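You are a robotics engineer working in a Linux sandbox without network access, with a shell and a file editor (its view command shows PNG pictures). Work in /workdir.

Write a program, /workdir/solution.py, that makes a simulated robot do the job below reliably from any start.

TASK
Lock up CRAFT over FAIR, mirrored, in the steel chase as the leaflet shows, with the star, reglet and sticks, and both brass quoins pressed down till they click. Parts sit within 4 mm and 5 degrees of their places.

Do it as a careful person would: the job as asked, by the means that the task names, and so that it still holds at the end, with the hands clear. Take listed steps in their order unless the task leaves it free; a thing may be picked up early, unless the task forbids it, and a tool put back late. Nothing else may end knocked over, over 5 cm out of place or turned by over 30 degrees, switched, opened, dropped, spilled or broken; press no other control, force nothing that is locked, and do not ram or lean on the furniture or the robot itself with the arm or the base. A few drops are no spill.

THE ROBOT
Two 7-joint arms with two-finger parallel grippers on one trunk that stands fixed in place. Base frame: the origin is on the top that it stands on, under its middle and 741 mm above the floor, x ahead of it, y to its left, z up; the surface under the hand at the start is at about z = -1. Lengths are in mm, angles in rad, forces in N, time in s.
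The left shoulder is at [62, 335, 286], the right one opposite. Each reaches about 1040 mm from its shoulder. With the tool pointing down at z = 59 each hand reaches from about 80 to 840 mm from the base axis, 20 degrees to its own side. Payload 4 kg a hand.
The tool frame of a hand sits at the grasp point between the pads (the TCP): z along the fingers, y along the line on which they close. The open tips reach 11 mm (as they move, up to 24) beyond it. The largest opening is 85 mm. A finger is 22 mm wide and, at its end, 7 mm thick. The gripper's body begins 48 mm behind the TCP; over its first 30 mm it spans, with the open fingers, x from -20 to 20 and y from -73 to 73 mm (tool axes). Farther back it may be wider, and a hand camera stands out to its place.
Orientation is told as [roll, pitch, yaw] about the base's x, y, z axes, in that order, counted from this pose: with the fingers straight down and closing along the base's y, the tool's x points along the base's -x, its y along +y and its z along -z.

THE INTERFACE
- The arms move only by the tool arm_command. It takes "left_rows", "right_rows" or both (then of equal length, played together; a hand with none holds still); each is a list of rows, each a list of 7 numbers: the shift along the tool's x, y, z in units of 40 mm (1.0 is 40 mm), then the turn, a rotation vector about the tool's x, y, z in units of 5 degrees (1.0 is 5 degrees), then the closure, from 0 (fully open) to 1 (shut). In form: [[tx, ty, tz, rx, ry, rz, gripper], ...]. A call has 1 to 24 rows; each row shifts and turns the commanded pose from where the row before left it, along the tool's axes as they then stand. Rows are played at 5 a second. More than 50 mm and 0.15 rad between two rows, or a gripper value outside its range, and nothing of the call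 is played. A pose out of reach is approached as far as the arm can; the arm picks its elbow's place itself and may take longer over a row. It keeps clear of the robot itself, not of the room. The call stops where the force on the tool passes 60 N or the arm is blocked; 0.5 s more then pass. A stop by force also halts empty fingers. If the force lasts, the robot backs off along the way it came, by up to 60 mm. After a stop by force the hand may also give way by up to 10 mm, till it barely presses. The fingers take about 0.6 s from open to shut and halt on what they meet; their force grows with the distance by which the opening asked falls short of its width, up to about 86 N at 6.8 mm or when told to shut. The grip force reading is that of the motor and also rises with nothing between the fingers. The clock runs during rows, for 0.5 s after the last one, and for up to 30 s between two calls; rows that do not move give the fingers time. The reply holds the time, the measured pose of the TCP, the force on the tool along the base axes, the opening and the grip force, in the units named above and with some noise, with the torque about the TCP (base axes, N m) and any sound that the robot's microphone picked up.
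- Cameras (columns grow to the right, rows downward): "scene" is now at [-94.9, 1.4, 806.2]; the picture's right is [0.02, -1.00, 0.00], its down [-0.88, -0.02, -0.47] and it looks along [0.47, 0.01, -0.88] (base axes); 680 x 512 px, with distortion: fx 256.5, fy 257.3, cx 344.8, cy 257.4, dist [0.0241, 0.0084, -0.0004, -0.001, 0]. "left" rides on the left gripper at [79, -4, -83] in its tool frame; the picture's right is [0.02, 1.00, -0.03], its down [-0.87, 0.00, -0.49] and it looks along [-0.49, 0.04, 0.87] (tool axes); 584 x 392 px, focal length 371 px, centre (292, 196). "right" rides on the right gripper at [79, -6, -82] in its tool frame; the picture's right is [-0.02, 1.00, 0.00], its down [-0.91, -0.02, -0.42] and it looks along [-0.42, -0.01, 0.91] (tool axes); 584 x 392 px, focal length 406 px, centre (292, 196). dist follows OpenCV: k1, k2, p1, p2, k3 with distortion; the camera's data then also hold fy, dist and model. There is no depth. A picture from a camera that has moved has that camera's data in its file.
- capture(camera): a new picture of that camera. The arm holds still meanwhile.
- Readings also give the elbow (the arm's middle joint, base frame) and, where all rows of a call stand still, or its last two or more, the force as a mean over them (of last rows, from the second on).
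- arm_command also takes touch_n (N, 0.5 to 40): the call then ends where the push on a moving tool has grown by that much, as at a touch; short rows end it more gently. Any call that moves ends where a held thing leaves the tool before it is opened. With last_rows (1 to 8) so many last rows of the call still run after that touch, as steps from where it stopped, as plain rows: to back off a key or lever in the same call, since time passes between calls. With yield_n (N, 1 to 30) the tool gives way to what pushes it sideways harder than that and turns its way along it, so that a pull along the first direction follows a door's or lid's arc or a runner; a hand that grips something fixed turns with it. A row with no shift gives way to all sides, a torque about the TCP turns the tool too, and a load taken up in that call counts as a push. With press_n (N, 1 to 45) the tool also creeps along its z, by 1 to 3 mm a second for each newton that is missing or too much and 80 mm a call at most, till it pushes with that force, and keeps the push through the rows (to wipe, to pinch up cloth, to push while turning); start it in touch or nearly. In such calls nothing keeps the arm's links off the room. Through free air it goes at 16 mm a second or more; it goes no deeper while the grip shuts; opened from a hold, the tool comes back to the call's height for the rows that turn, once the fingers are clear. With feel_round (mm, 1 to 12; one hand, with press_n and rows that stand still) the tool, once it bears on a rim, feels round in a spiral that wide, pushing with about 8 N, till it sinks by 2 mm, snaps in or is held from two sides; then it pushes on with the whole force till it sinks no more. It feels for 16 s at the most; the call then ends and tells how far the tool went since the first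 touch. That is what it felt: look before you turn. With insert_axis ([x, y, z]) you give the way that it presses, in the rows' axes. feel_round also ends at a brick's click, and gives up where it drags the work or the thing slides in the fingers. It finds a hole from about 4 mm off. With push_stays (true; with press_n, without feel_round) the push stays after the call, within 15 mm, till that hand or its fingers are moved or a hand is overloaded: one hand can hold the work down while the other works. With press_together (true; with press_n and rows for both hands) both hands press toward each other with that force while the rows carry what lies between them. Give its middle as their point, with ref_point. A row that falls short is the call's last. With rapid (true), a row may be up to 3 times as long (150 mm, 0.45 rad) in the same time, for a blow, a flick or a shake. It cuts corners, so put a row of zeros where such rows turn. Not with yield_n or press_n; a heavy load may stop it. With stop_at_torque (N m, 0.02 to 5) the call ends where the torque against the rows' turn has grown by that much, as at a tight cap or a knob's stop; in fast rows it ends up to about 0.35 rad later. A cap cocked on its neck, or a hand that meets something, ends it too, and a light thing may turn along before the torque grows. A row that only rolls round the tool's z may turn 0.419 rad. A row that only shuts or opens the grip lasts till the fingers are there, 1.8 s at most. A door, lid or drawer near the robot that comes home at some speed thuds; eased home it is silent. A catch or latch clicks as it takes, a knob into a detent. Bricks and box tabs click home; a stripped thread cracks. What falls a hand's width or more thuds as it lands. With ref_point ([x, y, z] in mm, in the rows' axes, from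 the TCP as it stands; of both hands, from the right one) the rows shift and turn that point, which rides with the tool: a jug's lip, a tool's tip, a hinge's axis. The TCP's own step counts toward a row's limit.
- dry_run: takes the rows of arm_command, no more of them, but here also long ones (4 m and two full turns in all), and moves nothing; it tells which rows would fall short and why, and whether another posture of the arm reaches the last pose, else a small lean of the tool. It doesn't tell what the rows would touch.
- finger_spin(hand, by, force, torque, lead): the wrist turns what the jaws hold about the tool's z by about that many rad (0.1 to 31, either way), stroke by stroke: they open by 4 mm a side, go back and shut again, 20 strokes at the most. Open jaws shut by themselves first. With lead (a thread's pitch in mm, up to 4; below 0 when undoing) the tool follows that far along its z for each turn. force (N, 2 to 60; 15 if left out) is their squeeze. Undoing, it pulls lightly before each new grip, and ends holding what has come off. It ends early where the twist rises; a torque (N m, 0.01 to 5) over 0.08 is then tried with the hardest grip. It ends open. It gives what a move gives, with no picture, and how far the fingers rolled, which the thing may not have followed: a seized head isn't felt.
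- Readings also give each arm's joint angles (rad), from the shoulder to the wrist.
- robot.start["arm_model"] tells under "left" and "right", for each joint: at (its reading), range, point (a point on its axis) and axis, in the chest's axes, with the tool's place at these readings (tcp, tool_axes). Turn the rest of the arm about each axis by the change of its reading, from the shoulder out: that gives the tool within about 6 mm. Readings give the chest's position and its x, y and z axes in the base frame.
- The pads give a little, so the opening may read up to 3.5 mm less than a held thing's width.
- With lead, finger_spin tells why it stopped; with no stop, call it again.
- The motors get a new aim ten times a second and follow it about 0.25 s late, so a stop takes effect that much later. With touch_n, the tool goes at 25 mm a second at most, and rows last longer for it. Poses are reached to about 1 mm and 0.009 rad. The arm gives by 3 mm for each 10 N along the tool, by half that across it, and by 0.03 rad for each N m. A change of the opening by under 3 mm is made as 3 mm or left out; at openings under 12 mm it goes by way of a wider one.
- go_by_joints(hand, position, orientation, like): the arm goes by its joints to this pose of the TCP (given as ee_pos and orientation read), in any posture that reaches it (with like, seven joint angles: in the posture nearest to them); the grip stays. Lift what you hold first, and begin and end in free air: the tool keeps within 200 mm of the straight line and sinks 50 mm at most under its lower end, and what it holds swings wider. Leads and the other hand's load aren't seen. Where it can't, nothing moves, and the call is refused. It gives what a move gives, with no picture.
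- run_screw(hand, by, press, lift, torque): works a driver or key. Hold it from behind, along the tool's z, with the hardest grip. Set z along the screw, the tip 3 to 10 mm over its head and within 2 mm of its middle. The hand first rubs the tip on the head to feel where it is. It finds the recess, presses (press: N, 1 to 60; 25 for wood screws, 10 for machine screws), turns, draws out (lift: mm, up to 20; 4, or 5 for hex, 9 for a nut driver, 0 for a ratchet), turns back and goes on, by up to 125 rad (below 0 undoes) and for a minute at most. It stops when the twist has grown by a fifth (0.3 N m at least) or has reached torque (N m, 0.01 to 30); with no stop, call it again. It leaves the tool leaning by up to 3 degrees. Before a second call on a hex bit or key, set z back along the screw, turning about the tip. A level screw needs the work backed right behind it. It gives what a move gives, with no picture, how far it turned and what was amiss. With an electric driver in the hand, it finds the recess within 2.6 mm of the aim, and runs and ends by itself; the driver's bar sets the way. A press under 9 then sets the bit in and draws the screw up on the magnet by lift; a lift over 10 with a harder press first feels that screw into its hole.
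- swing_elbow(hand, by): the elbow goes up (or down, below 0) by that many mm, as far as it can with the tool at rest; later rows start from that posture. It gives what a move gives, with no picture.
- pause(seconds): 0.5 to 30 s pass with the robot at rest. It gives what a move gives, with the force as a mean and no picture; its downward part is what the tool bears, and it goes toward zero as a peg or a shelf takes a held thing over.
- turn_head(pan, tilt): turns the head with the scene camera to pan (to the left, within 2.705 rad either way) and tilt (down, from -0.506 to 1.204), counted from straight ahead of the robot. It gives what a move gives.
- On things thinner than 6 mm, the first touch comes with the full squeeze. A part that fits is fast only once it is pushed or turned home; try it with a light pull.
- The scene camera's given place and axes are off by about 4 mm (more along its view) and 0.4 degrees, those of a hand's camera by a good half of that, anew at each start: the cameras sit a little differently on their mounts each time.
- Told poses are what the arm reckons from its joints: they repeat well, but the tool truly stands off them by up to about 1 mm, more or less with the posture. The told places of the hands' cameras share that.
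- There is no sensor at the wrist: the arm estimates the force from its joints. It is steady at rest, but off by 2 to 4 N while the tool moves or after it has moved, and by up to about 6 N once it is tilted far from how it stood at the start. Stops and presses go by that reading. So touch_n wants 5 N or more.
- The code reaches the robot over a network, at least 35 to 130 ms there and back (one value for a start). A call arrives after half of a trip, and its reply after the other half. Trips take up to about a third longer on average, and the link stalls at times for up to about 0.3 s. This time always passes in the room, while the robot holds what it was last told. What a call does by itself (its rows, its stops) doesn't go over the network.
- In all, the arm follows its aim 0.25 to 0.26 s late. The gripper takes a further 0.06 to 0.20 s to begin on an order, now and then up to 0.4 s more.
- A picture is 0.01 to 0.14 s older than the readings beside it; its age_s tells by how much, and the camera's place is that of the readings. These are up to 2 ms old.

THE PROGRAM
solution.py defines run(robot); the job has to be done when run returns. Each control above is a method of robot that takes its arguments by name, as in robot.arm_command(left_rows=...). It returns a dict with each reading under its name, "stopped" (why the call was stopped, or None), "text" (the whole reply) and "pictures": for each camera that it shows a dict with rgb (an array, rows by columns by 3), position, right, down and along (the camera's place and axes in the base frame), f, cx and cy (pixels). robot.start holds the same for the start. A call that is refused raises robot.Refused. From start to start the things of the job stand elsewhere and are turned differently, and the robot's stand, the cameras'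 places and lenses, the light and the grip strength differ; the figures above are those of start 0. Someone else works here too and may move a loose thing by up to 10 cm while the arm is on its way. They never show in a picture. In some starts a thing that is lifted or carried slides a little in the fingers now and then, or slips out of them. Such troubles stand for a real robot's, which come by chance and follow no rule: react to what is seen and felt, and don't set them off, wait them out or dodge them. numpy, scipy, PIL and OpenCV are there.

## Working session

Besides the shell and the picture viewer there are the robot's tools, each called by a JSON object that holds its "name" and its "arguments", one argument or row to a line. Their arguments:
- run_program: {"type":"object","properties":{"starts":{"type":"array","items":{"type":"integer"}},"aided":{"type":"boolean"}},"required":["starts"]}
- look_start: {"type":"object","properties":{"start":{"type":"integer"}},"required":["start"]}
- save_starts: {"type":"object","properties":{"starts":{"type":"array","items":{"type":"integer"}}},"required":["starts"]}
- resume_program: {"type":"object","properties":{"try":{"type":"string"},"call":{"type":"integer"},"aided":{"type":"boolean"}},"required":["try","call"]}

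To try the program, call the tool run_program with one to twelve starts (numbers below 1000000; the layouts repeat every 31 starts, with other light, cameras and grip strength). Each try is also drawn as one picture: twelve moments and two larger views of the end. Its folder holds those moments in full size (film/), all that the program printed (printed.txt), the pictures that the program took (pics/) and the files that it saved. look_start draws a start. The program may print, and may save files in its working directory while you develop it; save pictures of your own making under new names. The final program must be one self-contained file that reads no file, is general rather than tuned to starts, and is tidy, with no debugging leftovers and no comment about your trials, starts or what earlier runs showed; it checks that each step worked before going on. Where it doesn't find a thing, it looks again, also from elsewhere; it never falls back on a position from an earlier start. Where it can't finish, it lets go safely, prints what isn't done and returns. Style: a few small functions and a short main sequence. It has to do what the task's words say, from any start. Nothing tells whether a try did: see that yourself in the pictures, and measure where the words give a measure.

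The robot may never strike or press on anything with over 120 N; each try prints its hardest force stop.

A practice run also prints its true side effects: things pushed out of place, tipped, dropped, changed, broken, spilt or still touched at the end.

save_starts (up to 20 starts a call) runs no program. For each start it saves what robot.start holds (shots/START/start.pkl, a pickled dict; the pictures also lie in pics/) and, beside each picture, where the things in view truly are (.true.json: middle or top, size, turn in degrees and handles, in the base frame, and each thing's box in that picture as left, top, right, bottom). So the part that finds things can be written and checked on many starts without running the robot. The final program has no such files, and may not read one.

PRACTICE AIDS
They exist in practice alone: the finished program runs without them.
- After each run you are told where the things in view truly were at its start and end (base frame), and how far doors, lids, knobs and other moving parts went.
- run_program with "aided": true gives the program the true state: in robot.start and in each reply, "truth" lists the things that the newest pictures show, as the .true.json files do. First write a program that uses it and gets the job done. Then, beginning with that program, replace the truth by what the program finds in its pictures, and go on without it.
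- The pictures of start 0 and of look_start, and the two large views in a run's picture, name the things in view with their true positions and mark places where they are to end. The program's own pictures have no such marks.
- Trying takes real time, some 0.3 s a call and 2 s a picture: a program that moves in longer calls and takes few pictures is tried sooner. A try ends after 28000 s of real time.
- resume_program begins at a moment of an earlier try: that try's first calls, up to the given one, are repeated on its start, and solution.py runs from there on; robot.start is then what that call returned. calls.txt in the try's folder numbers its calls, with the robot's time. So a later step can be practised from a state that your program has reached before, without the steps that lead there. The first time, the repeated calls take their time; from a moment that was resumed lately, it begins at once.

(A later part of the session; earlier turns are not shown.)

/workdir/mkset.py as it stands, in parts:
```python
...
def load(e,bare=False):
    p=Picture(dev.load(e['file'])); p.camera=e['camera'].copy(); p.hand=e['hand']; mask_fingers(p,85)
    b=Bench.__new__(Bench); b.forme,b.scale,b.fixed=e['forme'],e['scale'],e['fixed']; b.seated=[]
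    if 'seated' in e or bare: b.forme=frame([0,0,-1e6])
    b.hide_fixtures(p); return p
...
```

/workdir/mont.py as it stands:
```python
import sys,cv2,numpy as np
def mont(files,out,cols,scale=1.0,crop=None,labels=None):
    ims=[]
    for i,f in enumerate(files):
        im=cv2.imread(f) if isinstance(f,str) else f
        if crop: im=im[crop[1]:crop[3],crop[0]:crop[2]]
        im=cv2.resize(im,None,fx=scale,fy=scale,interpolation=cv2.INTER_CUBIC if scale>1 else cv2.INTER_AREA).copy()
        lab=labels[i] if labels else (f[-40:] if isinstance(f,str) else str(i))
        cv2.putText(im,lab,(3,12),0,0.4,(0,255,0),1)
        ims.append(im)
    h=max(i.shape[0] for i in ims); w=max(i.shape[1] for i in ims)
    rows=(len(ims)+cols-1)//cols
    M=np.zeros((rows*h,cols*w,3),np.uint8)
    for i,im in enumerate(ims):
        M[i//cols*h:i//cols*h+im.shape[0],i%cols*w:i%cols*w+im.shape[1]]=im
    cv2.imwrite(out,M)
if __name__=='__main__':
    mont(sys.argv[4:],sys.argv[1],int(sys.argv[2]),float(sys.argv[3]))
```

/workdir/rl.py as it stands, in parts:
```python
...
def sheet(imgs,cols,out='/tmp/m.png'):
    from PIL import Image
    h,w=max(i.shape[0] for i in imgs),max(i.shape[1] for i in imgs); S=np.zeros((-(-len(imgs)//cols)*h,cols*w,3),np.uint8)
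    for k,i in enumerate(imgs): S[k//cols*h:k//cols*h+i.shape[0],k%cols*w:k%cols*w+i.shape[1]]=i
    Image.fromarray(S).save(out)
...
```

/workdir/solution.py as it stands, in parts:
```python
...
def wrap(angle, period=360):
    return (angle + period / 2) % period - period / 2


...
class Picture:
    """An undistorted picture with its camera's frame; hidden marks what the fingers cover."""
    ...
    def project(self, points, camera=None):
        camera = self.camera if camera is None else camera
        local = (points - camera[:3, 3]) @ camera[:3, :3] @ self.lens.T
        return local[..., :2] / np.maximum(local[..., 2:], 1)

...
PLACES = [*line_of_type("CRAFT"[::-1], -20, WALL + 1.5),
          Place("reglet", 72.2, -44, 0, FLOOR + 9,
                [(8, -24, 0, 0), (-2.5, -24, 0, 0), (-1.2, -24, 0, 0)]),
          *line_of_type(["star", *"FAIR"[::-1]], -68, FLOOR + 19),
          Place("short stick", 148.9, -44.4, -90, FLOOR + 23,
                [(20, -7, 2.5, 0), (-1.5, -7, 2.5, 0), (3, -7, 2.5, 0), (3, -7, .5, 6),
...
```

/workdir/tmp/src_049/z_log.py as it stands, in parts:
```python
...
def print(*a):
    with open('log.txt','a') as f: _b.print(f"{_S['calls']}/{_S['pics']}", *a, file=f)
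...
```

```bash
cd /workdir && cp solution.py tmp/solution_061.py && rm -rf tmp/src_061 && cp -r src tmp/src_061; ls runs | grep -E "start4(7[7-9]|8[0-8])"
```

```text
(no output)
```

{"name": "run_program", "arguments": {
  "starts": [477,478,479,480,481,482,483,484,485,486,487,488]
}}

```text
start 477: the program ran to its end; ended at 1266 s after 739 calls; force stops 0; side effects: none; picture: runs/062_start477/film.png
truly, at the start (base frame, mm): letter c type block middle [422.0, 114.0, 6.0], turned -94.0 degrees; letter r type block middle [254.0, 296.0, 6.0], turned 45.0 degrees; letter a type block middle [335.0, 289.0, 6.0], turned -140.0 degrees; letter f type block middle [305.0, 162.0, 6.0], turned 94.0 degrees; letter t type block middle [361.0, -261.0, 6.0], turned 14.0 degrees; letter f type block middle [360.0, -404.0, 6.0], turned -94.0 degrees; letter a type block middle [294.0, -234.0, 6.0], turned 160.0 degrees; letter i type block middle [73.0, -65.0, 6.0], turned 167.0 degrees; letter r type block middle [462.0, -411.0, 6.0], turned 73.0 degrees; star type block middle [161.0, -319.0, 6.0], turned 176.0 degrees; thin red reglet middle [384.0, -34.0, 2.0], turned -96.0 degrees; short spacing stick middle [474.0, 196.0, 2.0], turned -1.0 degrees; long spacing stick middle [314.0, 450.0, 2.0], turned -161.0 degrees; short quoin middle [109.0, -184.0, 2.0], turned 76.0 degrees; long quoin middle [209.0, -382.0, 2.0], turned 11.0 degrees; poster leaflet middle [546.0, -80.0, 134.0], turned -97.0 degrees
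truly, at the end (base frame, mm): letter c type block middle [281.0, -117.0, 10.0], turned -97.0 degrees; letter r type block middle [285.0, -85.0, 10.0], turned -97.0 degrees; letter a type block middle [234.0, -81.0, 10.0], turned -97.0 degrees; letter f type block middle [292.0, -21.0, 10.0], turned -97.0 degrees; letter t type block middle [296.0, 6.0, 10.0], turned -97.0 degrees; letter f type block middle [230.0, -112.0, 10.0], turned -97.0 degrees; letter a type block middle [289.0, -51.0, 10.0], turned -97.0 degrees; letter i type block middle [237.0, -56.0, 10.0], turned 83.0 degrees; letter r type block middle [239.0, -32.0, 10.0], turned -97.0 degrees; star type block middle [244.0, 5.0, 10.0], turned 83.0 degrees; thin red reglet middle [263.0, -53.0, 6.0], turned -97.0 degrees; short spacing stick middle [252.0, -135.0, 6.0], turned -7.0 degrees; long spacing stick middle [208.0, -55.0, 6.0], turned 83.0 degrees; short quoin middle [250.0, -151.0, 10.0], turned 83.0 degrees; long quoin middle [194.0, -45.0, 10.0], turned -97.0 degrees; letter s type block middle [340.0, -336.0, 17.0], turned -94.0 degrees
A step has failed: the C has left the fingers.
A step has failed: the R has left the fingers.
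A step has failed: the short quoin has left the fingers.
solution.py:629: UserWarning: Gimbal lock detected. Setting third angle to zero since it is not possible to uniquely determine all angles.
  change, _ = climb(lambda changes: np.array([moved(change).score for change in changes]),
The forme is locked up: both quoins have clicked.

start 478: the program ran to its end; ended at 1257 s after 715 calls; force stops 0; side effects: none; picture: runs/062_start478/film.png
truly, at the start (base frame, mm): letter c type block middle [134.0, -26.0, 11.0], turned 1.0 degrees; letter r type block middle [426.0, 235.0, 11.0], turned -43.0 degrees; letter a type block middle [245.0, 323.0, 11.0], turned -70.0 degrees; letter f type block middle [373.0, -113.0, 11.0], turned -118.0 degrees; letter t type block middle [98.0, -173.0, 11.0], turned 11.0 degrees; letter f type block middle [333.0, -159.0, 11.0], turned 69.0 degrees; letter a type block middle [480.0, -198.0, 11.0], turned -46.0 degrees; letter i type block middle [433.0, -297.0, 11.0], turned -13.0 degrees; letter r type block middle [168.0, 363.0, 11.0], turned -1.0 degrees; star type block middle [146.0, 285.0, 11.0], turned -156.0 degrees; thin red reglet middle [353.0, 533.0, 7.0], turned 151.0 degrees; short spacing stick middle [237.0, -244.0, 7.0], turned 137.0 degrees; long spacing stick middle [444.0, 93.0, 7.0], turned -76.0 degrees; short quoin middle [413.0, 323.0, 7.0], turned -102.0 degrees; long quoin middle [388.0, 440.0, 7.0], turned -151.0 degrees; poster leaflet middle [596.0, 142.0, 141.0], turned -84.0 degrees
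truly, at the end (base frame, mm): letter c type block middle [349.0, 65.0, 15.0], turned -84.0 degrees; letter r type block middle [346.0, 95.0, 15.0], turned -84.0 degrees; letter a type block middle [342.0, 127.0, 15.0], turned -84.0 degrees; letter f type block middle [339.0, 157.0, 15.0], turned -84.0 degrees; letter t type block middle [337.0, 183.0, 15.0], turned -84.0 degrees; letter f type block middle [300.0, 59.0, 15.0], turned -84.0 degrees; letter a type block middle [297.0, 88.0, 15.0], turned -84.0 degrees; letter i type block middle [295.0, 112.0, 15.0], turned 96.0 degrees; letter r type block middle [292.0, 135.0, 15.0], turned -84.0 degrees; star type block middle [288.0, 171.0, 15.0], turned -174.0 degrees; thin red reglet middle [318.0, 120.0, 11.0], turned 96.0 degrees; short spacing stick middle [326.0, 41.0, 11.0], turned 6.0 degrees; long spacing stick middle [267.0, 109.0, 11.0], turned -84.0 degrees; short quoin middle [327.0, 26.0, 14.0], turned -84.0 degrees; long quoin middle [252.0, 113.0, 14.0], turned 96.0 degrees; letter o type block middle [408.0, 379.0, 10.0], turned -91.0 degrees
A step has failed: the short stick has left the fingers.
A step has failed: the short stick has left the fingers.
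The forme is locked up: both quoins have clicked.

start 479: the program ran to its end; ended at 1066 s after 640 calls; force stops 0; side effects: none; picture: runs/062_start479/film.png
truly, at the start (base frame, mm): letter c type block middle [596.0, -322.0, 10.0], turned -36.0 degrees; letter r type block middle [126.0, 214.0, 10.0], turned 98.0 degrees; letter a type block middle [256.0, -360.0, 10.0], turned 142.0 degrees; letter f type block middle [445.0, 144.0, 10.0], turned -13.0 degrees; letter t type block middle [422.0, -210.0, 10.0], turned 166.0 degrees; letter f type block middle [604.0, -413.0, 10.0], turned -95.0 degrees; letter a type block middle [167.0, -39.0, 10.0], turned -79.0 degrees; letter i type block middle [172.0, -177.0, 10.0], turned 45.0 degrees; letter r type block middle [191.0, 301.0, 10.0], turned 153.0 degrees; star type block middle [469.0, 62.0, 10.0], turned -25.0 degrees; thin red reglet middle [515.0, -199.0, 6.0], turned -89.0 degrees; short spacing stick middle [381.0, -299.0, 6.0], turned -89.0 degrees; long spacing stick middle [379.0, 324.0, 6.0], turned -129.0 degrees; short quoin middle [354.0, 187.0, 6.0], turned -154.0 degrees; long quoin middle [522.0, 377.0, 6.0], turned 120.0 degrees; letter o type block middle [454.0, 258.0, 10.0], turned -64.0 degrees
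truly, at the end (base frame, mm): letter c type block middle [380.0, -84.0, 14.0], turned -84.0 degrees; letter r type block middle [377.0, -54.0, 14.0], turned -84.0 degrees; letter a type block middle [329.0, -61.0, 14.0], turned -84.0 degrees; letter f type block middle [371.0, 7.0, 14.0], turned -84.0 degrees; letter t type block middle [369.0, 33.0, 14.0], turned -84.0 degrees; letter f type block middle [332.0, -90.0, 14.0], turned -84.0 degrees; letter a type block middle [374.0, -22.0, 14.0], turned -84.0 degrees; letter i type block middle [327.0, -37.0, 14.0], turned 96.0 degrees; letter r type block middle [324.0, -14.0, 14.0], turned -84.0 degrees; star type block middle [321.0, 22.0, 14.0], turned 6.0 degrees; thin red reglet middle [350.0, -29.0, 10.0], turned -84.0 degrees; short spacing stick middle [358.0, -108.0, 10.0], turned 5.0 degrees; long spacing stick middle [299.0, -42.0, 10.0], turned -84.0 degrees; short quoin middle [359.0, -123.0, 13.0], turned -84.0 degrees; long quoin middle [284.0, -36.0, 13.0], turned -84.0 degrees; letter s type block middle [486.0, -329.0, 21.0], turned -110.0 degrees
A step has failed: the C is not between the fingers.
A step has failed: the F has left the fingers.
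A step has failed: the short quoin has left the fingers.
The forme is locked up: both quoins have clicked.

start 480: the program ran to its end; ended at 1170 s after 690 calls; force stops 0; side effects: none; picture: runs/062_start480/film.png
truly, at the start (base frame, mm): letter c type block middle [273.0, 136.0, 8.0], turned -139.0 degrees; letter r type block middle [440.0, -543.0, 8.0], turned 74.0 degrees; letter a type block middle [325.0, 96.0, 8.0], turned -34.0 degrees; letter f type block middle [496.0, -399.0, 8.0], turned -45.0 degrees; letter t type block middle [475.0, 67.0, 8.0], turned 165.0 degrees; letter f type block middle [251.0, -530.0, 8.0], turned -15.0 degrees; letter a type block middle [127.0, 47.0, 8.0], turned 58.0 degrees; letter i type block middle [430.0, 23.0, 8.0], turned 101.0 degrees; letter r type block middle [137.0, -283.0, 8.0], turned -83.0 degrees; star type block middle [397.0, -305.0, 8.0], turned -86.0 degrees; thin red reglet middle [338.0, 216.0, 5.0], turned 4.0 degrees; short spacing stick middle [416.0, -455.0, 5.0], turned -86.0 degrees; long spacing stick middle [457.0, -107.0, 5.0], turned -94.0 degrees; short quoin middle [205.0, -333.0, 5.0], turned 125.0 degrees; long quoin middle [251.0, 294.0, 5.0], turned 50.0 degrees; letter s type block middle [414.0, -366.0, 14.0], turned 93.0 degrees
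truly, at the end (base frame, mm): letter c type block middle [360.0, -154.0, 12.0], turned -94.0 degrees; letter r type block middle [362.0, -125.0, 12.0], turned -94.0 degrees; letter a type block middle [365.0, -94.0, 12.0], turned -94.0 degrees; letter f type block middle [367.0, -65.0, 12.0], turned -94.0 degrees; letter t type block middle [368.0, -40.0, 12.0], turned -94.0 degrees; letter f type block middle [313.0, -152.0, 12.0], turned -94.0 degrees; letter a type block middle [315.0, -124.0, 12.0], turned -94.0 degrees; letter i type block middle [317.0, -101.0, 12.0], turned 86.0 degrees; letter r type block middle [318.0, -79.0, 12.0], turned -93.0 degrees; star type block middle [321.0, -43.0, 12.0], turned -94.0 degrees; thin red reglet middle [341.0, -96.0, 9.0], turned 86.0 degrees; short spacing stick middle [334.0, -173.0, 9.0], turned -4.0 degrees; long spacing stick middle [290.0, -101.0, 9.0], turned -95.0 degrees; short quoin middle [334.0, -187.0, 12.0], turned 86.0 degrees; long quoin middle [276.0, -92.0, 12.0], turned -94.0 degrees; letter s type block middle [414.0, -366.0, 14.0], turned 93.0 degrees
A step has failed: the C has left the fingers.
The forme is locked up: both quoins have clicked.

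start 481: the program ran to its end; ended at 1126 s after 647 calls; force stops 0; side effects: none; picture: runs/062_start481/film.png
truly, at the start (base frame, mm): letter c type block middle [57.0, 248.0, 4.0], turned -91.0 degrees; letter r type block middle [357.0, -216.0, 4.0], turned 85.0 degrees; letter a type block middle [114.0, -58.0, 4.0], turned 96.0 degrees; letter t type block middle [232.0, -263.0, 4.0], turned 55.0 degrees; letter f type block middle [291.0, -397.0, 4.0], turned -147.0 degrees; letter a type block middle [196.0, 134.0, 4.0], turned -3.0 degrees; letter i type block middle [456.0, -274.0, 4.0], turned 7.0 degrees; letter r type block middle [433.0, 312.0, 4.0], turned -134.0 degrees; star type block middle [139.0, 26.0, 4.0], turned -12.0 degrees; thin red reglet middle [282.0, 305.0, 0.0], turned -170.0 degrees; short spacing stick middle [355.0, -335.0, 0.0], turned -158.0 degrees; long spacing stick middle [373.0, -26.0, 0.0], turned -82.0 degrees; short quoin middle [148.0, -267.0, 0.0], turned -166.0 degrees; long quoin middle [321.0, 162.0, 0.0], turned 74.0 degrees; poster leaflet middle [526.0, 39.0, 121.0], turned -89.0 degrees; steel chase middle [268.0, -28.0, 2.0], turned -86.0 degrees
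truly, at the end (base frame, mm): letter c type block middle [315.0, -60.0, 7.0], turned -86.0 degrees; letter r type block middle [313.0, -31.0, 7.0], turned -86.0 degrees; letter a type block middle [266.0, -37.0, 7.0], turned -86.0 degrees; letter f type block middle [268.0, -65.0, 7.0], turned -86.0 degrees; letter t type block middle [308.0, 53.0, 7.0], turned -86.0 degrees; letter f type block middle [309.0, 28.0, 7.0], turned -86.0 degrees; letter a type block middle [311.0, -1.0, 7.0], turned -86.0 degrees; letter i type block middle [265.0, -14.0, 7.0], turned 94.0 degrees; letter r type block middle [263.0, 8.0, 7.0], turned -86.0 degrees; star type block middle [261.0, 43.0, 7.0], turned 94.0 degrees; thin red reglet middle [288.0, -6.0, 4.0], turned -86.0 degrees; short spacing stick middle [292.0, -83.0, 4.0], turned -176.0 degrees; long spacing stick middle [239.0, -17.0, 4.0], turned -87.0 degrees; short quoin middle [293.0, -97.0, 7.0], turned 94.0 degrees; long quoin middle [224.0, -11.0, 7.0], turned 93.0 degrees; letter s type block middle [364.0, -266.0, 4.0], turned -94.0 degrees
The forme is locked up: both quoins have clicked.

start 482: the program ran to its end; ended at 956 s after 552 calls; force stops 0; side effects: none; picture: runs/062_start482/film.png
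truly, at the start (base frame, mm): letter c type block middle [281.0, -169.0, 9.0], turned 164.0 degrees; letter r type block middle [144.0, -173.0, 9.0], turned -81.0 degrees; letter a type block middle [411.0, -262.0, 9.0], turned 66.0 degrees; letter f type block middle [188.0, 244.0, 9.0], turned -76.0 degrees; letter t type block middle [342.0, 258.0, 9.0], turned 144.0 degrees; letter f type block middle [424.0, 228.0, 9.0], turned 114.0 degrees; letter a type block middle [115.0, 216.0, 9.0], turned 57.0 degrees; letter i type block middle [149.0, 141.0, 9.0], turned 154.0 degrees; letter r type block middle [320.0, -271.0, 9.0], turned -60.0 degrees; star type block middle [378.0, -364.0, 9.0], turned 75.0 degrees; thin red reglet middle [230.0, 340.0, 6.0], turned -5.0 degrees; long spacing stick middle [443.0, -19.0, 6.0], turned -90.0 degrees; short quoin middle [327.0, 457.0, 6.0], turned 176.0 degrees; long quoin middle [178.0, -265.0, 6.0], turned 145.0 degrees; poster leaflet middle [615.0, 100.0, 130.0], turned -88.0 degrees; letter s type block middle [386.0, -166.0, 9.0], turned -86.0 degrees
truly, at the end (base frame, mm): letter c type block middle [367.0, 22.0, 13.0], turned -89.0 degrees; letter r type block middle [366.0, 51.0, 13.0], turned -89.0 degrees; letter a type block middle [318.0, 48.0, 13.0], turned -88.0 degrees; letter f type block middle [319.0, 19.0, 13.0], turned -88.0 degrees; letter t type block middle [364.0, 138.0, 13.0], turned -89.0 degrees; letter f type block middle [364.0, 112.0, 13.0], turned -89.0 degrees; letter a type block middle [365.0, 83.0, 13.0], turned -89.0 degrees; letter i type block middle [317.0, 72.0, 13.0], turned 92.0 degrees; letter r type block middle [317.0, 94.0, 13.0], turned -88.0 degrees; star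 type block middle [316.0, 130.0, 13.0], turned 91.0 degrees; thin red reglet middle [341.0, 78.0, 9.0], turned 91.0 degrees; short spacing stick middle [343.0, 0.0, 9.0], turned 2.0 degrees; long spacing stick middle [291.0, 70.0, 9.0], turned -89.0 degrees; short quoin middle [343.0, -15.0, 12.0], turned -89.0 degrees; long quoin middle [276.0, 76.0, 12.0], turned 92.0 degrees; letter o type block middle [369.0, 360.0, 19.0], turned -99.0 degrees
The forme is locked up: both quoins have clicked.

start 483: the program ran to its end; ended at 1036 s after 596 calls; force stops 0; side effects: none; picture: runs/062_start483/film.png
truly, at the start (base frame, mm): letter c type block middle [635.0, -280.0, 7.0], turned 132.0 degrees; letter r type block middle [274.0, 376.0, 7.0], turned 72.0 degrees; letter a type block middle [553.0, -297.0, 7.0], turned 175.0 degrees; letter f type block middle [293.0, -272.0, 7.0], turned -83.0 degrees; letter t type block middle [399.0, 327.0, 7.0], turned 108.0 degrees; letter f type block middle [176.0, 279.0, 7.0], turned 82.0 degrees; letter a type block middle [241.0, 186.0, 7.0], turned -12.0 degrees; letter i type block middle [413.0, 145.0, 7.0], turned -179.0 degrees; letter r type block middle [602.0, -158.0, 7.0], turned -177.0 degrees; star type block middle [240.0, -223.0, 7.0], turned -87.0 degrees; thin red reglet middle [231.0, 426.0, 4.0], turned 11.0 degrees; short spacing stick middle [233.0, -398.0, 4.0], turned -171.0 degrees; long spacing stick middle [457.0, 23.0, 4.0], turned -92.0 degrees; short quoin middle [194.0, 119.0, 4.0], turned 152.0 degrees; long quoin middle [514.0, -196.0, 6.0], turned 85.0 degrees; letter s type block middle [467.0, -290.0, 18.0], turned -73.0 degrees
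truly, at the end (base frame, mm): letter c type block middle [377.0, -38.0, 11.0], turned -84.0 degrees; letter r type block middle [374.0, -9.0, 11.0], turned -84.0 degrees; letter a type block middle [327.0, -16.0, 11.0], turned -84.0 degrees; letter f type block middle [330.0, -44.0, 11.0], turned -84.0 degrees; letter t type block middle [366.0, 76.0, 11.0], turned -84.0 degrees; letter f type block middle [368.0, 50.0, 11.0], turned -84.0 degrees; letter a type block middle [371.0, 22.0, 11.0], turned -84.0 degrees; letter i type block middle [325.0, 7.0, 11.0], turned 96.0 degrees; letter r type block middle [323.0, 29.0, 11.0], turned -84.0 degrees; star type block middle [319.0, 64.0, 11.0], turned -84.0 degrees; thin red reglet middle [348.0, 15.0, 7.0], turned -84.0 degrees; short spacing stick middle [355.0, -62.0, 7.0], turned -174.0 degrees; long spacing stick middle [298.0, 4.0, 7.0], turned -85.0 degrees; short quoin middle [356.0, -76.0, 10.0], turned 96.0 degrees; long quoin middle [283.0, 9.0, 10.0], turned 95.0 degrees; letter s type block middle [467.0, -290.0, 18.0], turned -73.0 degrees
The forme is locked up: both quoins have clicked.

start 484: the program ran to its end; ended at 982 s after 581 calls; force stops 0; side effects: none; picture: runs/062_start484/film.png
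truly, at the start (base frame, mm): letter c type block middle [312.0, -413.0, 7.0], turned -152.0 degrees; letter r type block middle [388.0, 190.0, 7.0], turned -105.0 degrees; letter a type block middle [255.0, 397.0, 7.0], turned -172.0 degrees; letter f type block middle [257.0, -193.0, 7.0], turned 5.0 degrees; letter t type block middle [359.0, -204.0, 7.0], turned 126.0 degrees; letter f type block middle [494.0, -330.0, 7.0], turned -40.0 degrees; letter a type block middle [176.0, 419.0, 7.0], turned -85.0 degrees; letter i type block middle [500.0, -440.0, 7.0], turned 63.0 degrees; letter r type block middle [437.0, 381.0, 7.0], turned -136.0 degrees; star type block middle [307.0, 211.0, 7.0], turned -87.0 degrees; thin red reglet middle [272.0, 331.0, 3.0], turned 173.0 degrees; short spacing stick middle [281.0, -301.0, 3.0], turned 70.0 degrees; long spacing stick middle [428.0, -49.0, 3.0], turned -96.0 degrees; short quoin middle [167.0, -162.0, 3.0], turned -18.0 degrees; long quoin middle [102.0, 124.0, 3.0], turned 131.0 degrees; poster leaflet middle [586.0, 77.0, 121.0], turned -86.0 degrees
truly, at the end (base frame, mm): letter c type block middle [354.0, -4.0, 10.0], turned -97.0 degrees; letter r type block middle [358.0, 25.0, 10.0], turned -97.0 degrees; letter a type block middle [362.0, 57.0, 10.0], turned -97.0 degrees; letter f type block middle [366.0, 85.0, 10.0], turned -97.0 degrees; letter t type block middle [369.0, 111.0, 10.0], turned -97.0 degrees; letter f type block middle [306.0, 0.0, 10.0], turned -97.0 degrees; letter a type block middle [310.0, 29.0, 10.0], turned -97.0 degrees; letter i type block middle [313.0, 52.0, 10.0], turned 83.0 degrees; letter r type block middle [316.0, 75.0, 10.0], turned -97.0 degrees; star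 type block middle [320.0, 110.0, 10.0], turned -97.0 degrees; thin red reglet middle [337.0, 56.0, 7.0], turned -97.0 degrees; short spacing stick middle [327.0, -23.0, 7.0], turned 173.0 degrees; long spacing stick middle [286.0, 55.0, 7.0], turned -98.0 degrees; short quoin middle [325.0, -37.0, 10.0], turned 82.0 degrees; long quoin middle [272.0, 64.0, 10.0], turned 82.0 degrees; letter o type block middle [403.0, 324.0, 7.0], turned -43.0 degrees
The forme is locked up: both quoins have clicked.

start 485: the program ran to its end; ended at 1107 s after 620 calls; force stops 0; side effects: none; picture: runs/062_start485/film.png
truly, at the start (base frame, mm): letter c type block middle [284.0, -305.0, 3.0], turned 91.0 degrees; letter r type block middle [365.0, 241.0, 3.0], turned -78.0 degrees; letter a type block middle [439.0, 232.0, 3.0], turned 22.0 degrees; letter f type block middle [506.0, -495.0, 3.0], turned -91.0 degrees; letter t type block middle [267.0, 60.0, 3.0], turned -14.0 degrees; letter f type block middle [258.0, -377.0, 3.0], turned -19.0 degrees; letter a type block middle [173.0, 238.0, 3.0], turned -1.0 degrees; letter i type block middle [247.0, -443.0, 3.0], turned -34.0 degrees; letter r type block middle [205.0, -330.0, 3.0], turned -159.0 degrees; star type block middle [227.0, 336.0, 3.0], turned -3.0 degrees; thin red reglet middle [411.0, -202.0, -1.0], turned 93.0 degrees; short spacing stick middle [431.0, 356.0, -1.0], turned -174.0 degrees; long spacing stick middle [130.0, 91.0, -1.0], turned 75.0 degrees; short quoin middle [71.0, -231.0, -1.0], turned -86.0 degrees; long quoin middle [340.0, -482.0, -1.0], turned -65.0 degrees; letter o type block middle [489.0, 137.0, 3.0], turned -54.0 degrees
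truly, at the end (base frame, mm): letter c type block middle [328.0, -171.0, 7.0], turned -97.0 degrees; letter r type block middle [284.0, -84.0, 7.0], turned -97.0 degrees; letter a type block middle [278.0, -135.0, 7.0], turned -97.0 degrees; letter f type block middle [275.0, -167.0, 7.0], turned -97.0 degrees; letter t type block middle [343.0, -43.0, 7.0], turned -97.0 degrees; letter f type block middle [340.0, -72.0, 7.0], turned -97.0 degrees; letter a type block middle [336.0, -104.0, 7.0], turned -97.0 degrees; letter i type block middle [281.0, -109.0, 7.0], turned 83.0 degrees; letter r type block middle [332.0, -139.0, 7.0], turned -97.0 degrees; star type block middle [289.0, -45.0, 7.0], turned -7.0 degrees; thin red reglet middle [309.0, -105.0, 4.0], turned 83.0 degrees; short spacing stick middle [298.0, -192.0, 4.0], turned 174.0 degrees; long spacing stick middle [251.0, -106.0, 4.0], turned 84.0 degrees; short quoin middle [296.0, -208.0, 7.0], turned -96.0 degrees; long quoin middle [236.0, -97.0, 7.0], turned 83.0 degrees; letter s type block middle [390.0, -349.0, 14.0], turned -114.0 degrees
A step has failed: the A is not between the fingers.
The forme is locked up: both quoins have clicked.

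start 486: the program ran to its end; ended at 975 s after 598 calls; force stops 0; side effects: none; picture: runs/062_start486/film.png
truly, at the start (base frame, mm): letter c type block middle [400.0, 204.0, 10.0], turned -146.0 degrees; letter r type block middle [308.0, -323.0, 10.0], turned 58.0 degrees; letter a type block middle [87.0, 143.0, 10.0], turned -112.0 degrees; letter f type block middle [506.0, 329.0, 10.0], turned 111.0 degrees; letter t type block middle [377.0, -182.0, 10.0], turned 161.0 degrees; letter f type block middle [188.0, -36.0, 10.0], turned 48.0 degrees; letter a type block middle [289.0, 395.0, 10.0], turned 52.0 degrees; letter i type block middle [221.0, -196.0, 10.0], turned 105.0 degrees; letter r type block middle [538.0, -261.0, 10.0], turned -59.0 degrees; star type block middle [390.0, -315.0, 10.0], turned 168.0 degrees; thin red reglet middle [463.0, -40.0, 6.0], turned -91.0 degrees; short spacing stick middle [199.0, -315.0, 6.0], turned -64.0 degrees; long spacing stick middle [381.0, 298.0, 6.0], turned -5.0 degrees; short quoin middle [335.0, -249.0, 6.0], turned 147.0 degrees; long quoin middle [183.0, 363.0, 6.0], turned -66.0 degrees; steel chase middle [327.0, 6.0, 8.0], turned -95.0 degrees
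truly, at the end (base frame, mm): letter c type block middle [363.0, -46.0, 14.0], turned -96.0 degrees; letter r type block middle [318.0, 40.0, 14.0], turned -95.0 degrees; letter a type block middle [370.0, 21.0, 14.0], turned -96.0 degrees; letter f type block middle [310.0, -43.0, 14.0], turned -95.0 degrees; letter t type block middle [376.0, 81.0, 14.0], turned -96.0 degrees; letter f type block middle [373.0, 53.0, 14.0], turned -96.0 degrees; letter a type block middle [313.0, -11.0, 14.0], turned -96.0 degrees; letter i type block middle [316.0, 15.0, 14.0], turned 85.0 degrees; letter r type block middle [366.0, -14.0, 14.0], turned -96.0 degrees; star type block middle [322.0, 79.0, 14.0], turned -95.0 degrees; thin red reglet middle [343.0, 19.0, 11.0], turned -96.0 degrees; short spacing stick middle [334.0, -68.0, 11.0], turned -5.0 degrees; long spacing stick middle [285.0, 16.0, 11.0], turned -96.0 degrees; short quoin middle [332.0, -84.0, 14.0], turned 84.0 degrees; long quoin middle [270.0, 26.0, 14.0], turned 84.0 degrees
A step has failed: the T is not between the fingers.
The forme is locked up: both quoins have clicked.

start 487: the program ran to its end; ended at 905 s after 538 calls; force stops 0; side effects: none; picture: runs/062_start487/film.png
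truly, at the start (base frame, mm): letter c type block middle [321.0, -336.0, 10.0], turned -94.0 degrees; letter r type block middle [386.0, 179.0, 10.0], turned -41.0 degrees; letter a type block middle [174.0, 66.0, 10.0], turned -172.0 degrees; letter f type block middle [357.0, -167.0, 10.0], turned 5.0 degrees; letter t type block middle [491.0, 426.0, 10.0], turned 34.0 degrees; letter f type block middle [436.0, 90.0, 10.0], turned 40.0 degrees; letter a type block middle [557.0, -382.0, 10.0], turned -28.0 degrees; letter i type block middle [343.0, -239.0, 10.0], turned -31.0 degrees; letter r type block middle [337.0, 262.0, 10.0], turned -110.0 degrees; star type block middle [415.0, -364.0, 10.0], turned 73.0 degrees; thin red reglet middle [463.0, -31.0, 7.0], turned -115.0 degrees; short spacing stick middle [189.0, -386.0, 7.0], turned -15.0 degrees; long spacing stick middle [86.0, 176.0, 7.0], turned 148.0 degrees; short quoin middle [265.0, 270.0, 7.0], turned -114.0 degrees; long quoin middle [354.0, 369.0, 7.0], turned 137.0 degrees; steel chase middle [314.0, -19.0, 9.0], turned -95.0 degrees
truly, at the end (base frame, mm): letter c type block middle [355.0, -61.0, 14.0], turned -96.0 degrees; letter r type block middle [358.0, -32.0, 14.0], turned -96.0 degrees; letter a type block middle [361.0, -1.0, 14.0], turned -96.0 degrees; letter f type block middle [308.0, -58.0, 14.0], turned -96.0 degrees; letter t type block middle [366.0, 53.0, 14.0], turned -96.0 degrees; letter f type block middle [364.0, 27.0, 14.0], turned -96.0 degrees; letter a type block middle [311.0, -29.0, 14.0], turned -96.0 degrees; letter i type block middle [313.0, -6.0, 14.0], turned -96.0 degrees; letter r type block middle [315.0, 16.0, 14.0], turned -96.0 degrees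; star type block middle [318.0, 50.0, 14.0], turned 174.0 degrees; thin red reglet middle [337.0, -3.0, 11.0], turned -96.0 degrees; short spacing stick middle [329.0, -80.0, 11.0], turned -6.0 degrees; long spacing stick middle [287.0, -5.0, 11.0], turned 85.0 degrees; short quoin middle [327.0, -94.0, 14.0], turned -96.0 degrees; long quoin middle [273.0, 3.0, 13.0], turned 85.0 degrees; letter s type block middle [413.0, -263.0, 11.0], turned -91.0 degrees
The forme is locked up: both quoins have clicked.

start 488: the program ran to its end; ended at 1781 s after 938 calls; force stops 0; side effects: none; picture: runs/062_start488/film.png
truly, at the start (base frame, mm): letter c type block middle [88.0, -117.0, 3.0], turned 151.0 degrees; letter r type block middle [116.0, 109.0, 3.0], turned 2.0 degrees; letter f type block middle [310.0, -290.0, 3.0], turned -86.0 degrees; letter t type block middle [306.0, 196.0, 3.0], turned -43.0 degrees; letter f type block middle [483.0, -111.0, 3.0], turned -3.0 degrees; letter a type block middle [248.0, 303.0, 3.0], turned -105.0 degrees; letter i type block middle [146.0, 340.0, 3.0], turned 55.0 degrees; letter r type block middle [418.0, -275.0, 3.0], turned 172.0 degrees; star type block middle [405.0, -365.0, 3.0], turned 151.0 degrees; thin red reglet middle [419.0, 72.0, 0.0], turned -81.0 degrees; short spacing stick middle [458.0, 393.0, 0.0], turned -175.0 degrees; long spacing stick middle [316.0, 339.0, 0.0], turned -6.0 degrees; short quoin middle [323.0, -147.0, 0.0], turned -171.0 degrees; long quoin middle [227.0, -170.0, 0.0], turned 159.0 degrees; poster leaflet middle [568.0, 116.0, 115.0], turned -94.0 degrees; letter o type block middle [429.0, 262.0, 14.0], turned -107.0 degrees
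truly, at the end (base frame, mm): letter c type block middle [322.0, -12.0, 7.0], turned -97.0 degrees; letter r type block middle [326.0, 17.0, 7.0], turned -97.0 degrees; letter a type block middle [278.0, 21.0, 7.0], turned -97.0 degrees; letter f type block middle [333.0, 77.0, 7.0], turned -97.0 degrees; letter t type block middle [337.0, 102.0, 7.0], turned -97.0 degrees; letter f type block middle [274.0, -7.0, 7.0], turned -97.0 degrees; letter a type block middle [330.0, 48.0, 7.0], turned -97.0 degrees; letter i type block middle [281.0, 45.0, 7.0], turned 83.0 degrees; letter r type block middle [284.0, 67.0, 7.0], turned -97.0 degrees; star type block middle [288.0, 102.0, 7.0], turned 173.0 degrees; thin red reglet middle [305.0, 47.0, 4.0], turned -97.0 degrees; short spacing stick middle [294.0, -30.0, 4.0], turned 171.0 degrees; long spacing stick middle [254.0, 46.0, 4.0], turned -98.0 degrees; short quoin middle [293.0, -44.0, 7.0], turned -99.0 degrees; long quoin middle [241.0, 55.0, 7.0], turned 83.0 degrees; letter o type block middle [429.0, 262.0, 14.0], turned -107.0 degrees
A step has failed: the long stick has left the fingers.
A step has failed: the long quoin has left the fingers.
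A step has failed: the long quoin is not between the fingers.
A step has failed: the long quoin is not between the fingers.
The forme is locked up: both quoins have clicked.
```

```bash
cd /workdir && cat > t74.py <<'EOF'
from rl import *
from PIL import Image
# order: T F A R C reglet star R I A F short-stick long-stick short-quoin long-quoin ; x y turn
D={477:"296 6 -97 292 -21 -97 289 -51 -97 285 -85 -97 281 -117 -97 263 -53 -97 244 5 83 239 -32 -97 237 -56 83 234 -81 -97 230 -112 -97 252 -135 -7 208 -55 83 250 -151 83 194 -45 -97",
478:"337 183 -84 339 157 -84 342 127 -84 346 95 -84 349 65 -84 318 120 96 288 171 -174 292 135 -84 295 112 96 297 88 -84 300 59 -84 326 41 6 267 109 -84 327 26 -84 252 113 96",
479:"369 33 -84 371 7 -84 374 -22 -84 377 -54 -84 380 -84 -84 350 -29 -84 321 22 6 324 -14 -84 327 -37 96 329 -61 -84 332 -90 -84 358 -108 5 299 -42 -84 359 -123 -84 284 -36 -84",
480:"368 -40 -94 367 -65 -94 365 -94 -94 362 -125 -94 360 -154 -94 341 -96 86 321 -43 -94 318 -79 -93 317 -101 86 315 -124 -94 313 -152 -94 334 -173 -4 290 -101 -95 334 -187 86 276 -92 -94",
481:"308 53 -86 309 28 -86 311 -1 -86 313 -31 -86 315 -60 -86 288 -6 -86 261 43 94 263 8 -86 265 -14 94 266 -37 -86 268 -65 -86 292 -83 -176 239 -17 -87 293 -97 94 224 -11 93",
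482:"364 138 -89 364 112 -89 365 83 -89 366 51 -89 367 22 -89 341 78 91 316 130 91 317 94 -88 317 72 92 318 48 -88 319 19 -88 343 0 2 291 70 -89 343 -15 -89 276 76 92",
483:"366 76 -84 368 50 -84 371 22 -84 374 -9 -84 377 -38 -84 348 15 -84 319 64 -84 323 29 -84 325 7 96 327 -16 -84 330 -44 -84 355 -62 -174 298 4 -85 356 -76 96 283 9 95",
484:"369 111 -97 366 85 -97 362 57 -97 358 25 -97 354 -4 -97 337 56 -97 320 110 -97 316 75 -97 313 52 83 310 29 -97 306 0 -97 327 -23 173 286 55 -98 325 -37 82 272 64 82",
485:"343 -43 -97 340 -72 -97 336 -104 -97 332 -139 -97 328 -171 -97 309 -105 83 289 -45 -7 284 -84 -97 281 -109 83 278 -135 -97 275 -167 -97 298 -192 174 251 -106 84 296 -208 -96 236 -97 83",
486:"376 81 -96 373 53 -96 370 21 -96 366 -14 -96 363 -46 -96 343 19 -96 322 79 -95 318 40 -95 316 15 85 313 -11 -96 310 -43 -95 334 -68 -5 285 16 -96 332 -84 84 270 26 84",
487:"366 53 -96 364 27 -96 361 -1 -96 358 -32 -96 355 -61 -96 337 -3 -96 318 50 174 315 16 -96 313 -6 -96 311 -29 -96 308 -58 -96 329 -80 -6 287 -5 85 327 -94 -96 273 3 85",
488:"337 102 -97 333 77 -97 330 48 -97 326 17 -97 322 -12 -97 305 47 -97 288 102 173 284 67 -97 281 45 83 278 21 -97 274 -7 -97 294 -30 171 254 46 -98 293 -44 -99 241 55 83"}
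N=np.array([complex(p.x,p.y) for p in PLACES]); imgs=[]
for s,t in D.items():
    v=np.array(t.split(),float).reshape(15,3); z=v[:,0]+1j*v[:,1]; a,b=np.linalg.lstsq(np.c_[N,np.ones(15)],z,rcond=None)[0]
    ang=[abs(wrap(y-np.degrees(np.angle(a)),360 if p.kind in 'CRAFT' else 90)) for p,y in zip(PLACES,v[:,2])]
    print(s,'worst mm',np.abs(a*N+b-z).max().round(1),'worst deg',round(max(ang),1),'scale',round(abs(a),3),round(LAY[s%31]['k'],3),'chase moved',round(abs(b-complex(*LAY[s%31]['forme'][:2,3])),1))
    fs=sorted(glob.glob(f'runs/062_start{s}/film/*')); f=[x for x in fs if x.endswith(('png','jpg'))][-1]
    p=Picture(dev.load(sorted(glob.glob(f'runs/062_start{s}/pics/*scene.png'))[1])); u=np.int32(p.project(np.array([z.mean().real,z.mean().imag,10.])))
    im=np.array(Image.open(f).convert('RGB')); r=int(p.lens[0,0]*.2)
    imgs.append(cv2.putText(cv2.resize(im[u[1]-r*3//4:u[1]+r*3//4,u[0]-r:u[0]+r],(360,270),interpolation=cv2.INTER_CUBIC),str(s),(4,18),0,.6,(0,160,0),2))
print(fs[-3:]); sheet(imgs,4)
EOF
python3 t74.py; cmp solution.py tmp/solution_061.py && echo final-unchanged; grep -n "truth\|open(\|#DEV\|pickle" solution.py; cat runs/062_*/printed.txt | grep -c "left the fingers"; cat runs/062_*/printed.txt | grep -c "not between"
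```

```text
final-unchanged
10
5Traceback (most recent call last):
  File "/workdir/t74.py", line 20, in <module>
    print(s,'worst mm',np.abs(a*N+b-z).max().round(1),'worst deg',round(max(ang),1),'scale',round(abs(a),3),round(LAY[s%31]['k'],3),'chase moved',round(abs(b-complex(*LAY[s%31]['forme'][:2,3])),1))
                                                                                                                  ^^^
NameError: name 'LAY' is not defined
```

View /tmp/m.png

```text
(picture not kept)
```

```bash
cd /workdir && sed -i 's/^from rl import \*/from fr import */' t74.py && python3 t74.py
```

```text
477 worst mm 1.9 worst deg 0.2 scale 1.066 1.059 chase moved 15.2
478 worst mm 1.2 worst deg 0.1 scale 1.024 1.026 chase moved 5.2
479 worst mm 2.0 worst deg 0.8 scale 1.018 1.019 chase moved 15.7
480 worst mm 2.0 worst deg 1.1 scale 0.986 0.983 chase moved 16.8
481 worst mm 1.5 worst deg 0.8 scale 0.98 0.976 chase moved 10.2
482 worst mm 1.1 worst deg 0.6 scale 1.003 1.003 chase moved 7.8
483 worst mm 1.6 worst deg 0.6 scale 0.99 0.989 chase moved 10.0
484 worst mm 1.7 worst deg 0.7 scale 1.006 1.003 chase moved 8.9
485 worst mm 1.5 worst deg 0.6 scale 1.117 1.116 chase moved 11.2
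486 worst mm 2.1 worst deg 0.6 scale 1.114 1.109 chase moved 5.0
487 worst mm 1.7 worst deg 0.5 scale 0.986 0.983 chase moved 12.0
488 worst mm 1.7 worst deg 1.6 scale 0.996 0.993 chase moved 20.7
['runs/062_start488/film/09_1240s.png', 'runs/062_start488/film/10_1541s.png', 'runs/062_start488/film/11_1781s.png']
```

View /tmp/m.png

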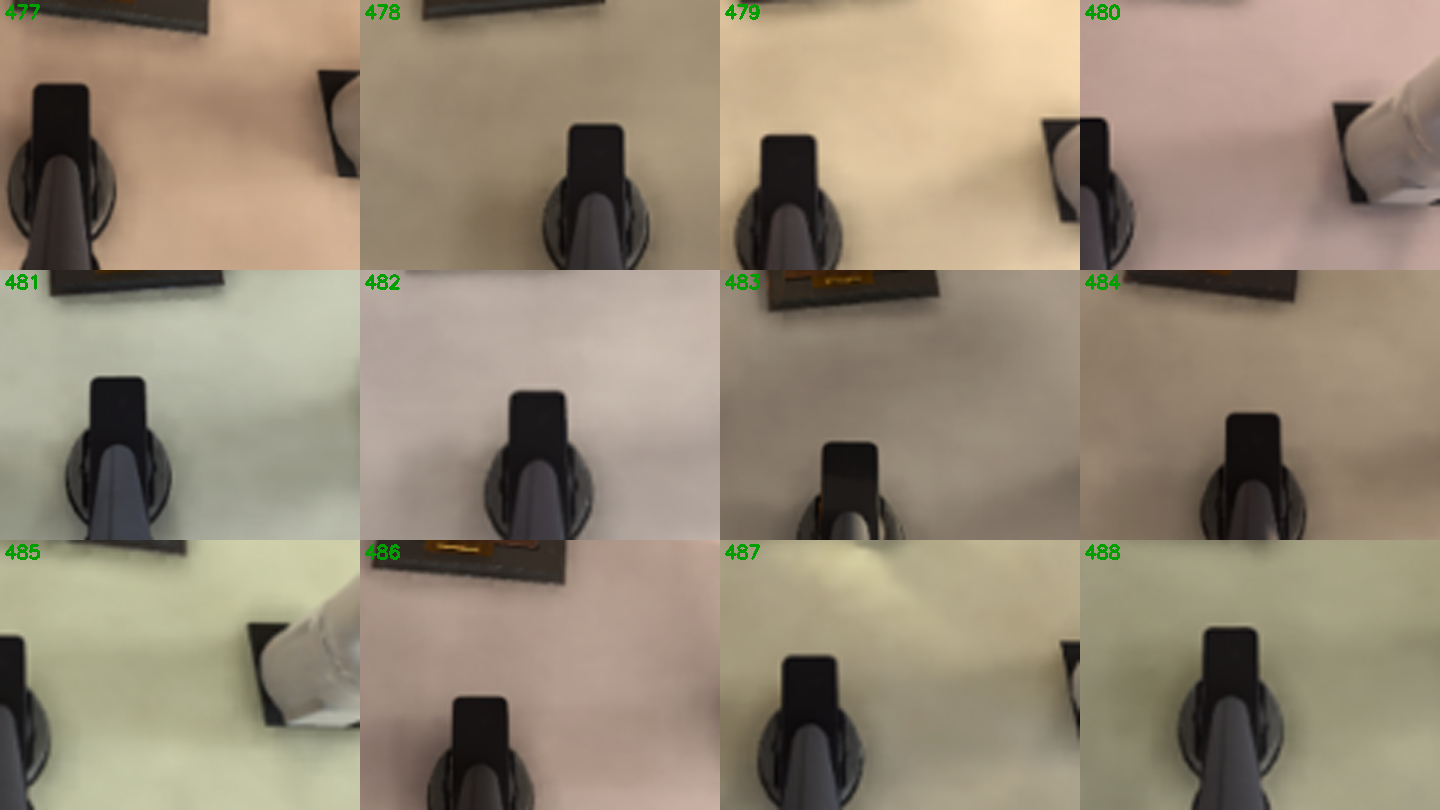

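```bash
cd /workdir && sed -i "s/Image.open(f).convert('RGB'))/Image.open(f).convert('RGB').resize(p.grey.shape[::-1],Image.LANCZOS))/" t74.py && python3 t74.py >/dev/null; cmp solution.py tmp/solution_061.py && echo final-unchanged
```

```text
final-unchanged
```

View /tmp/m.png

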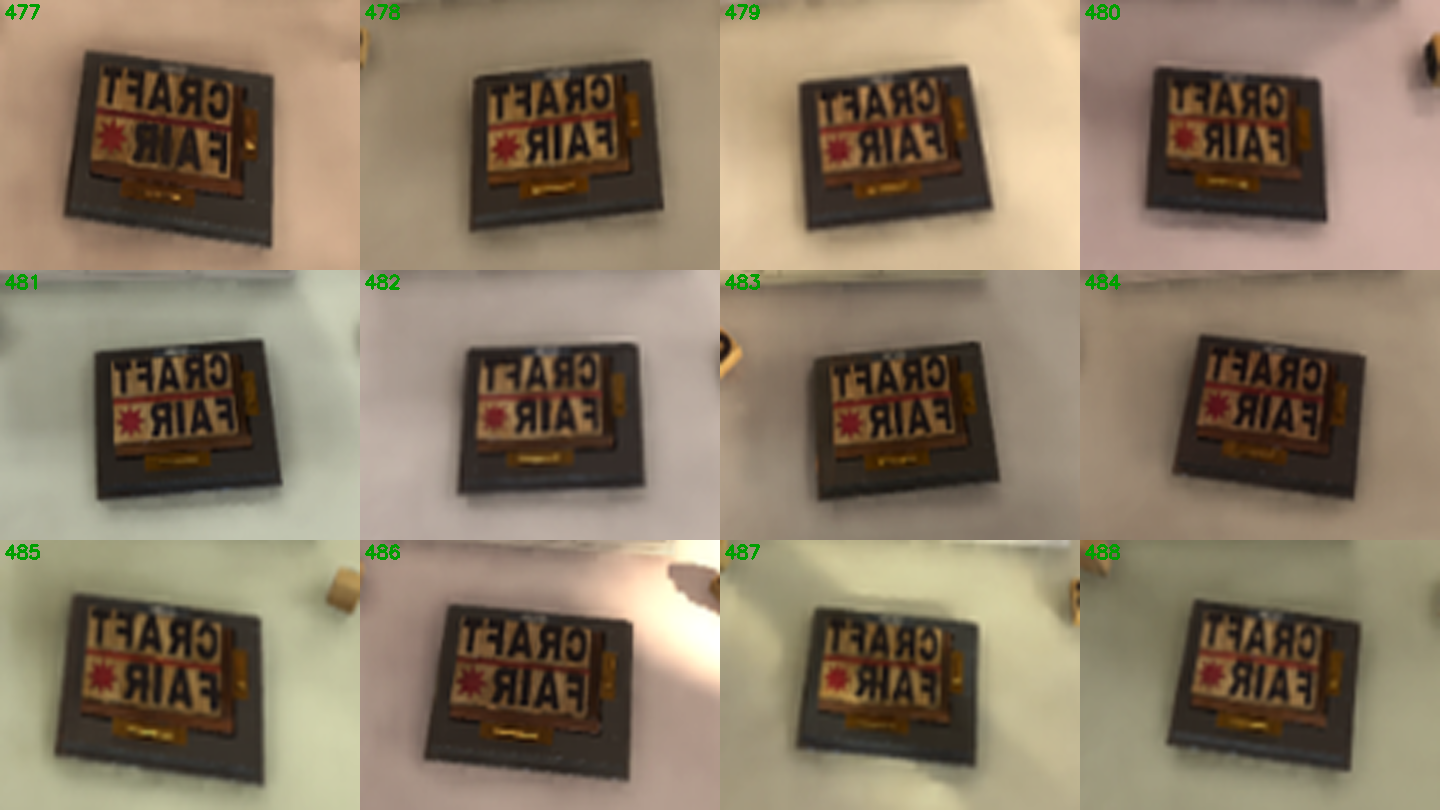

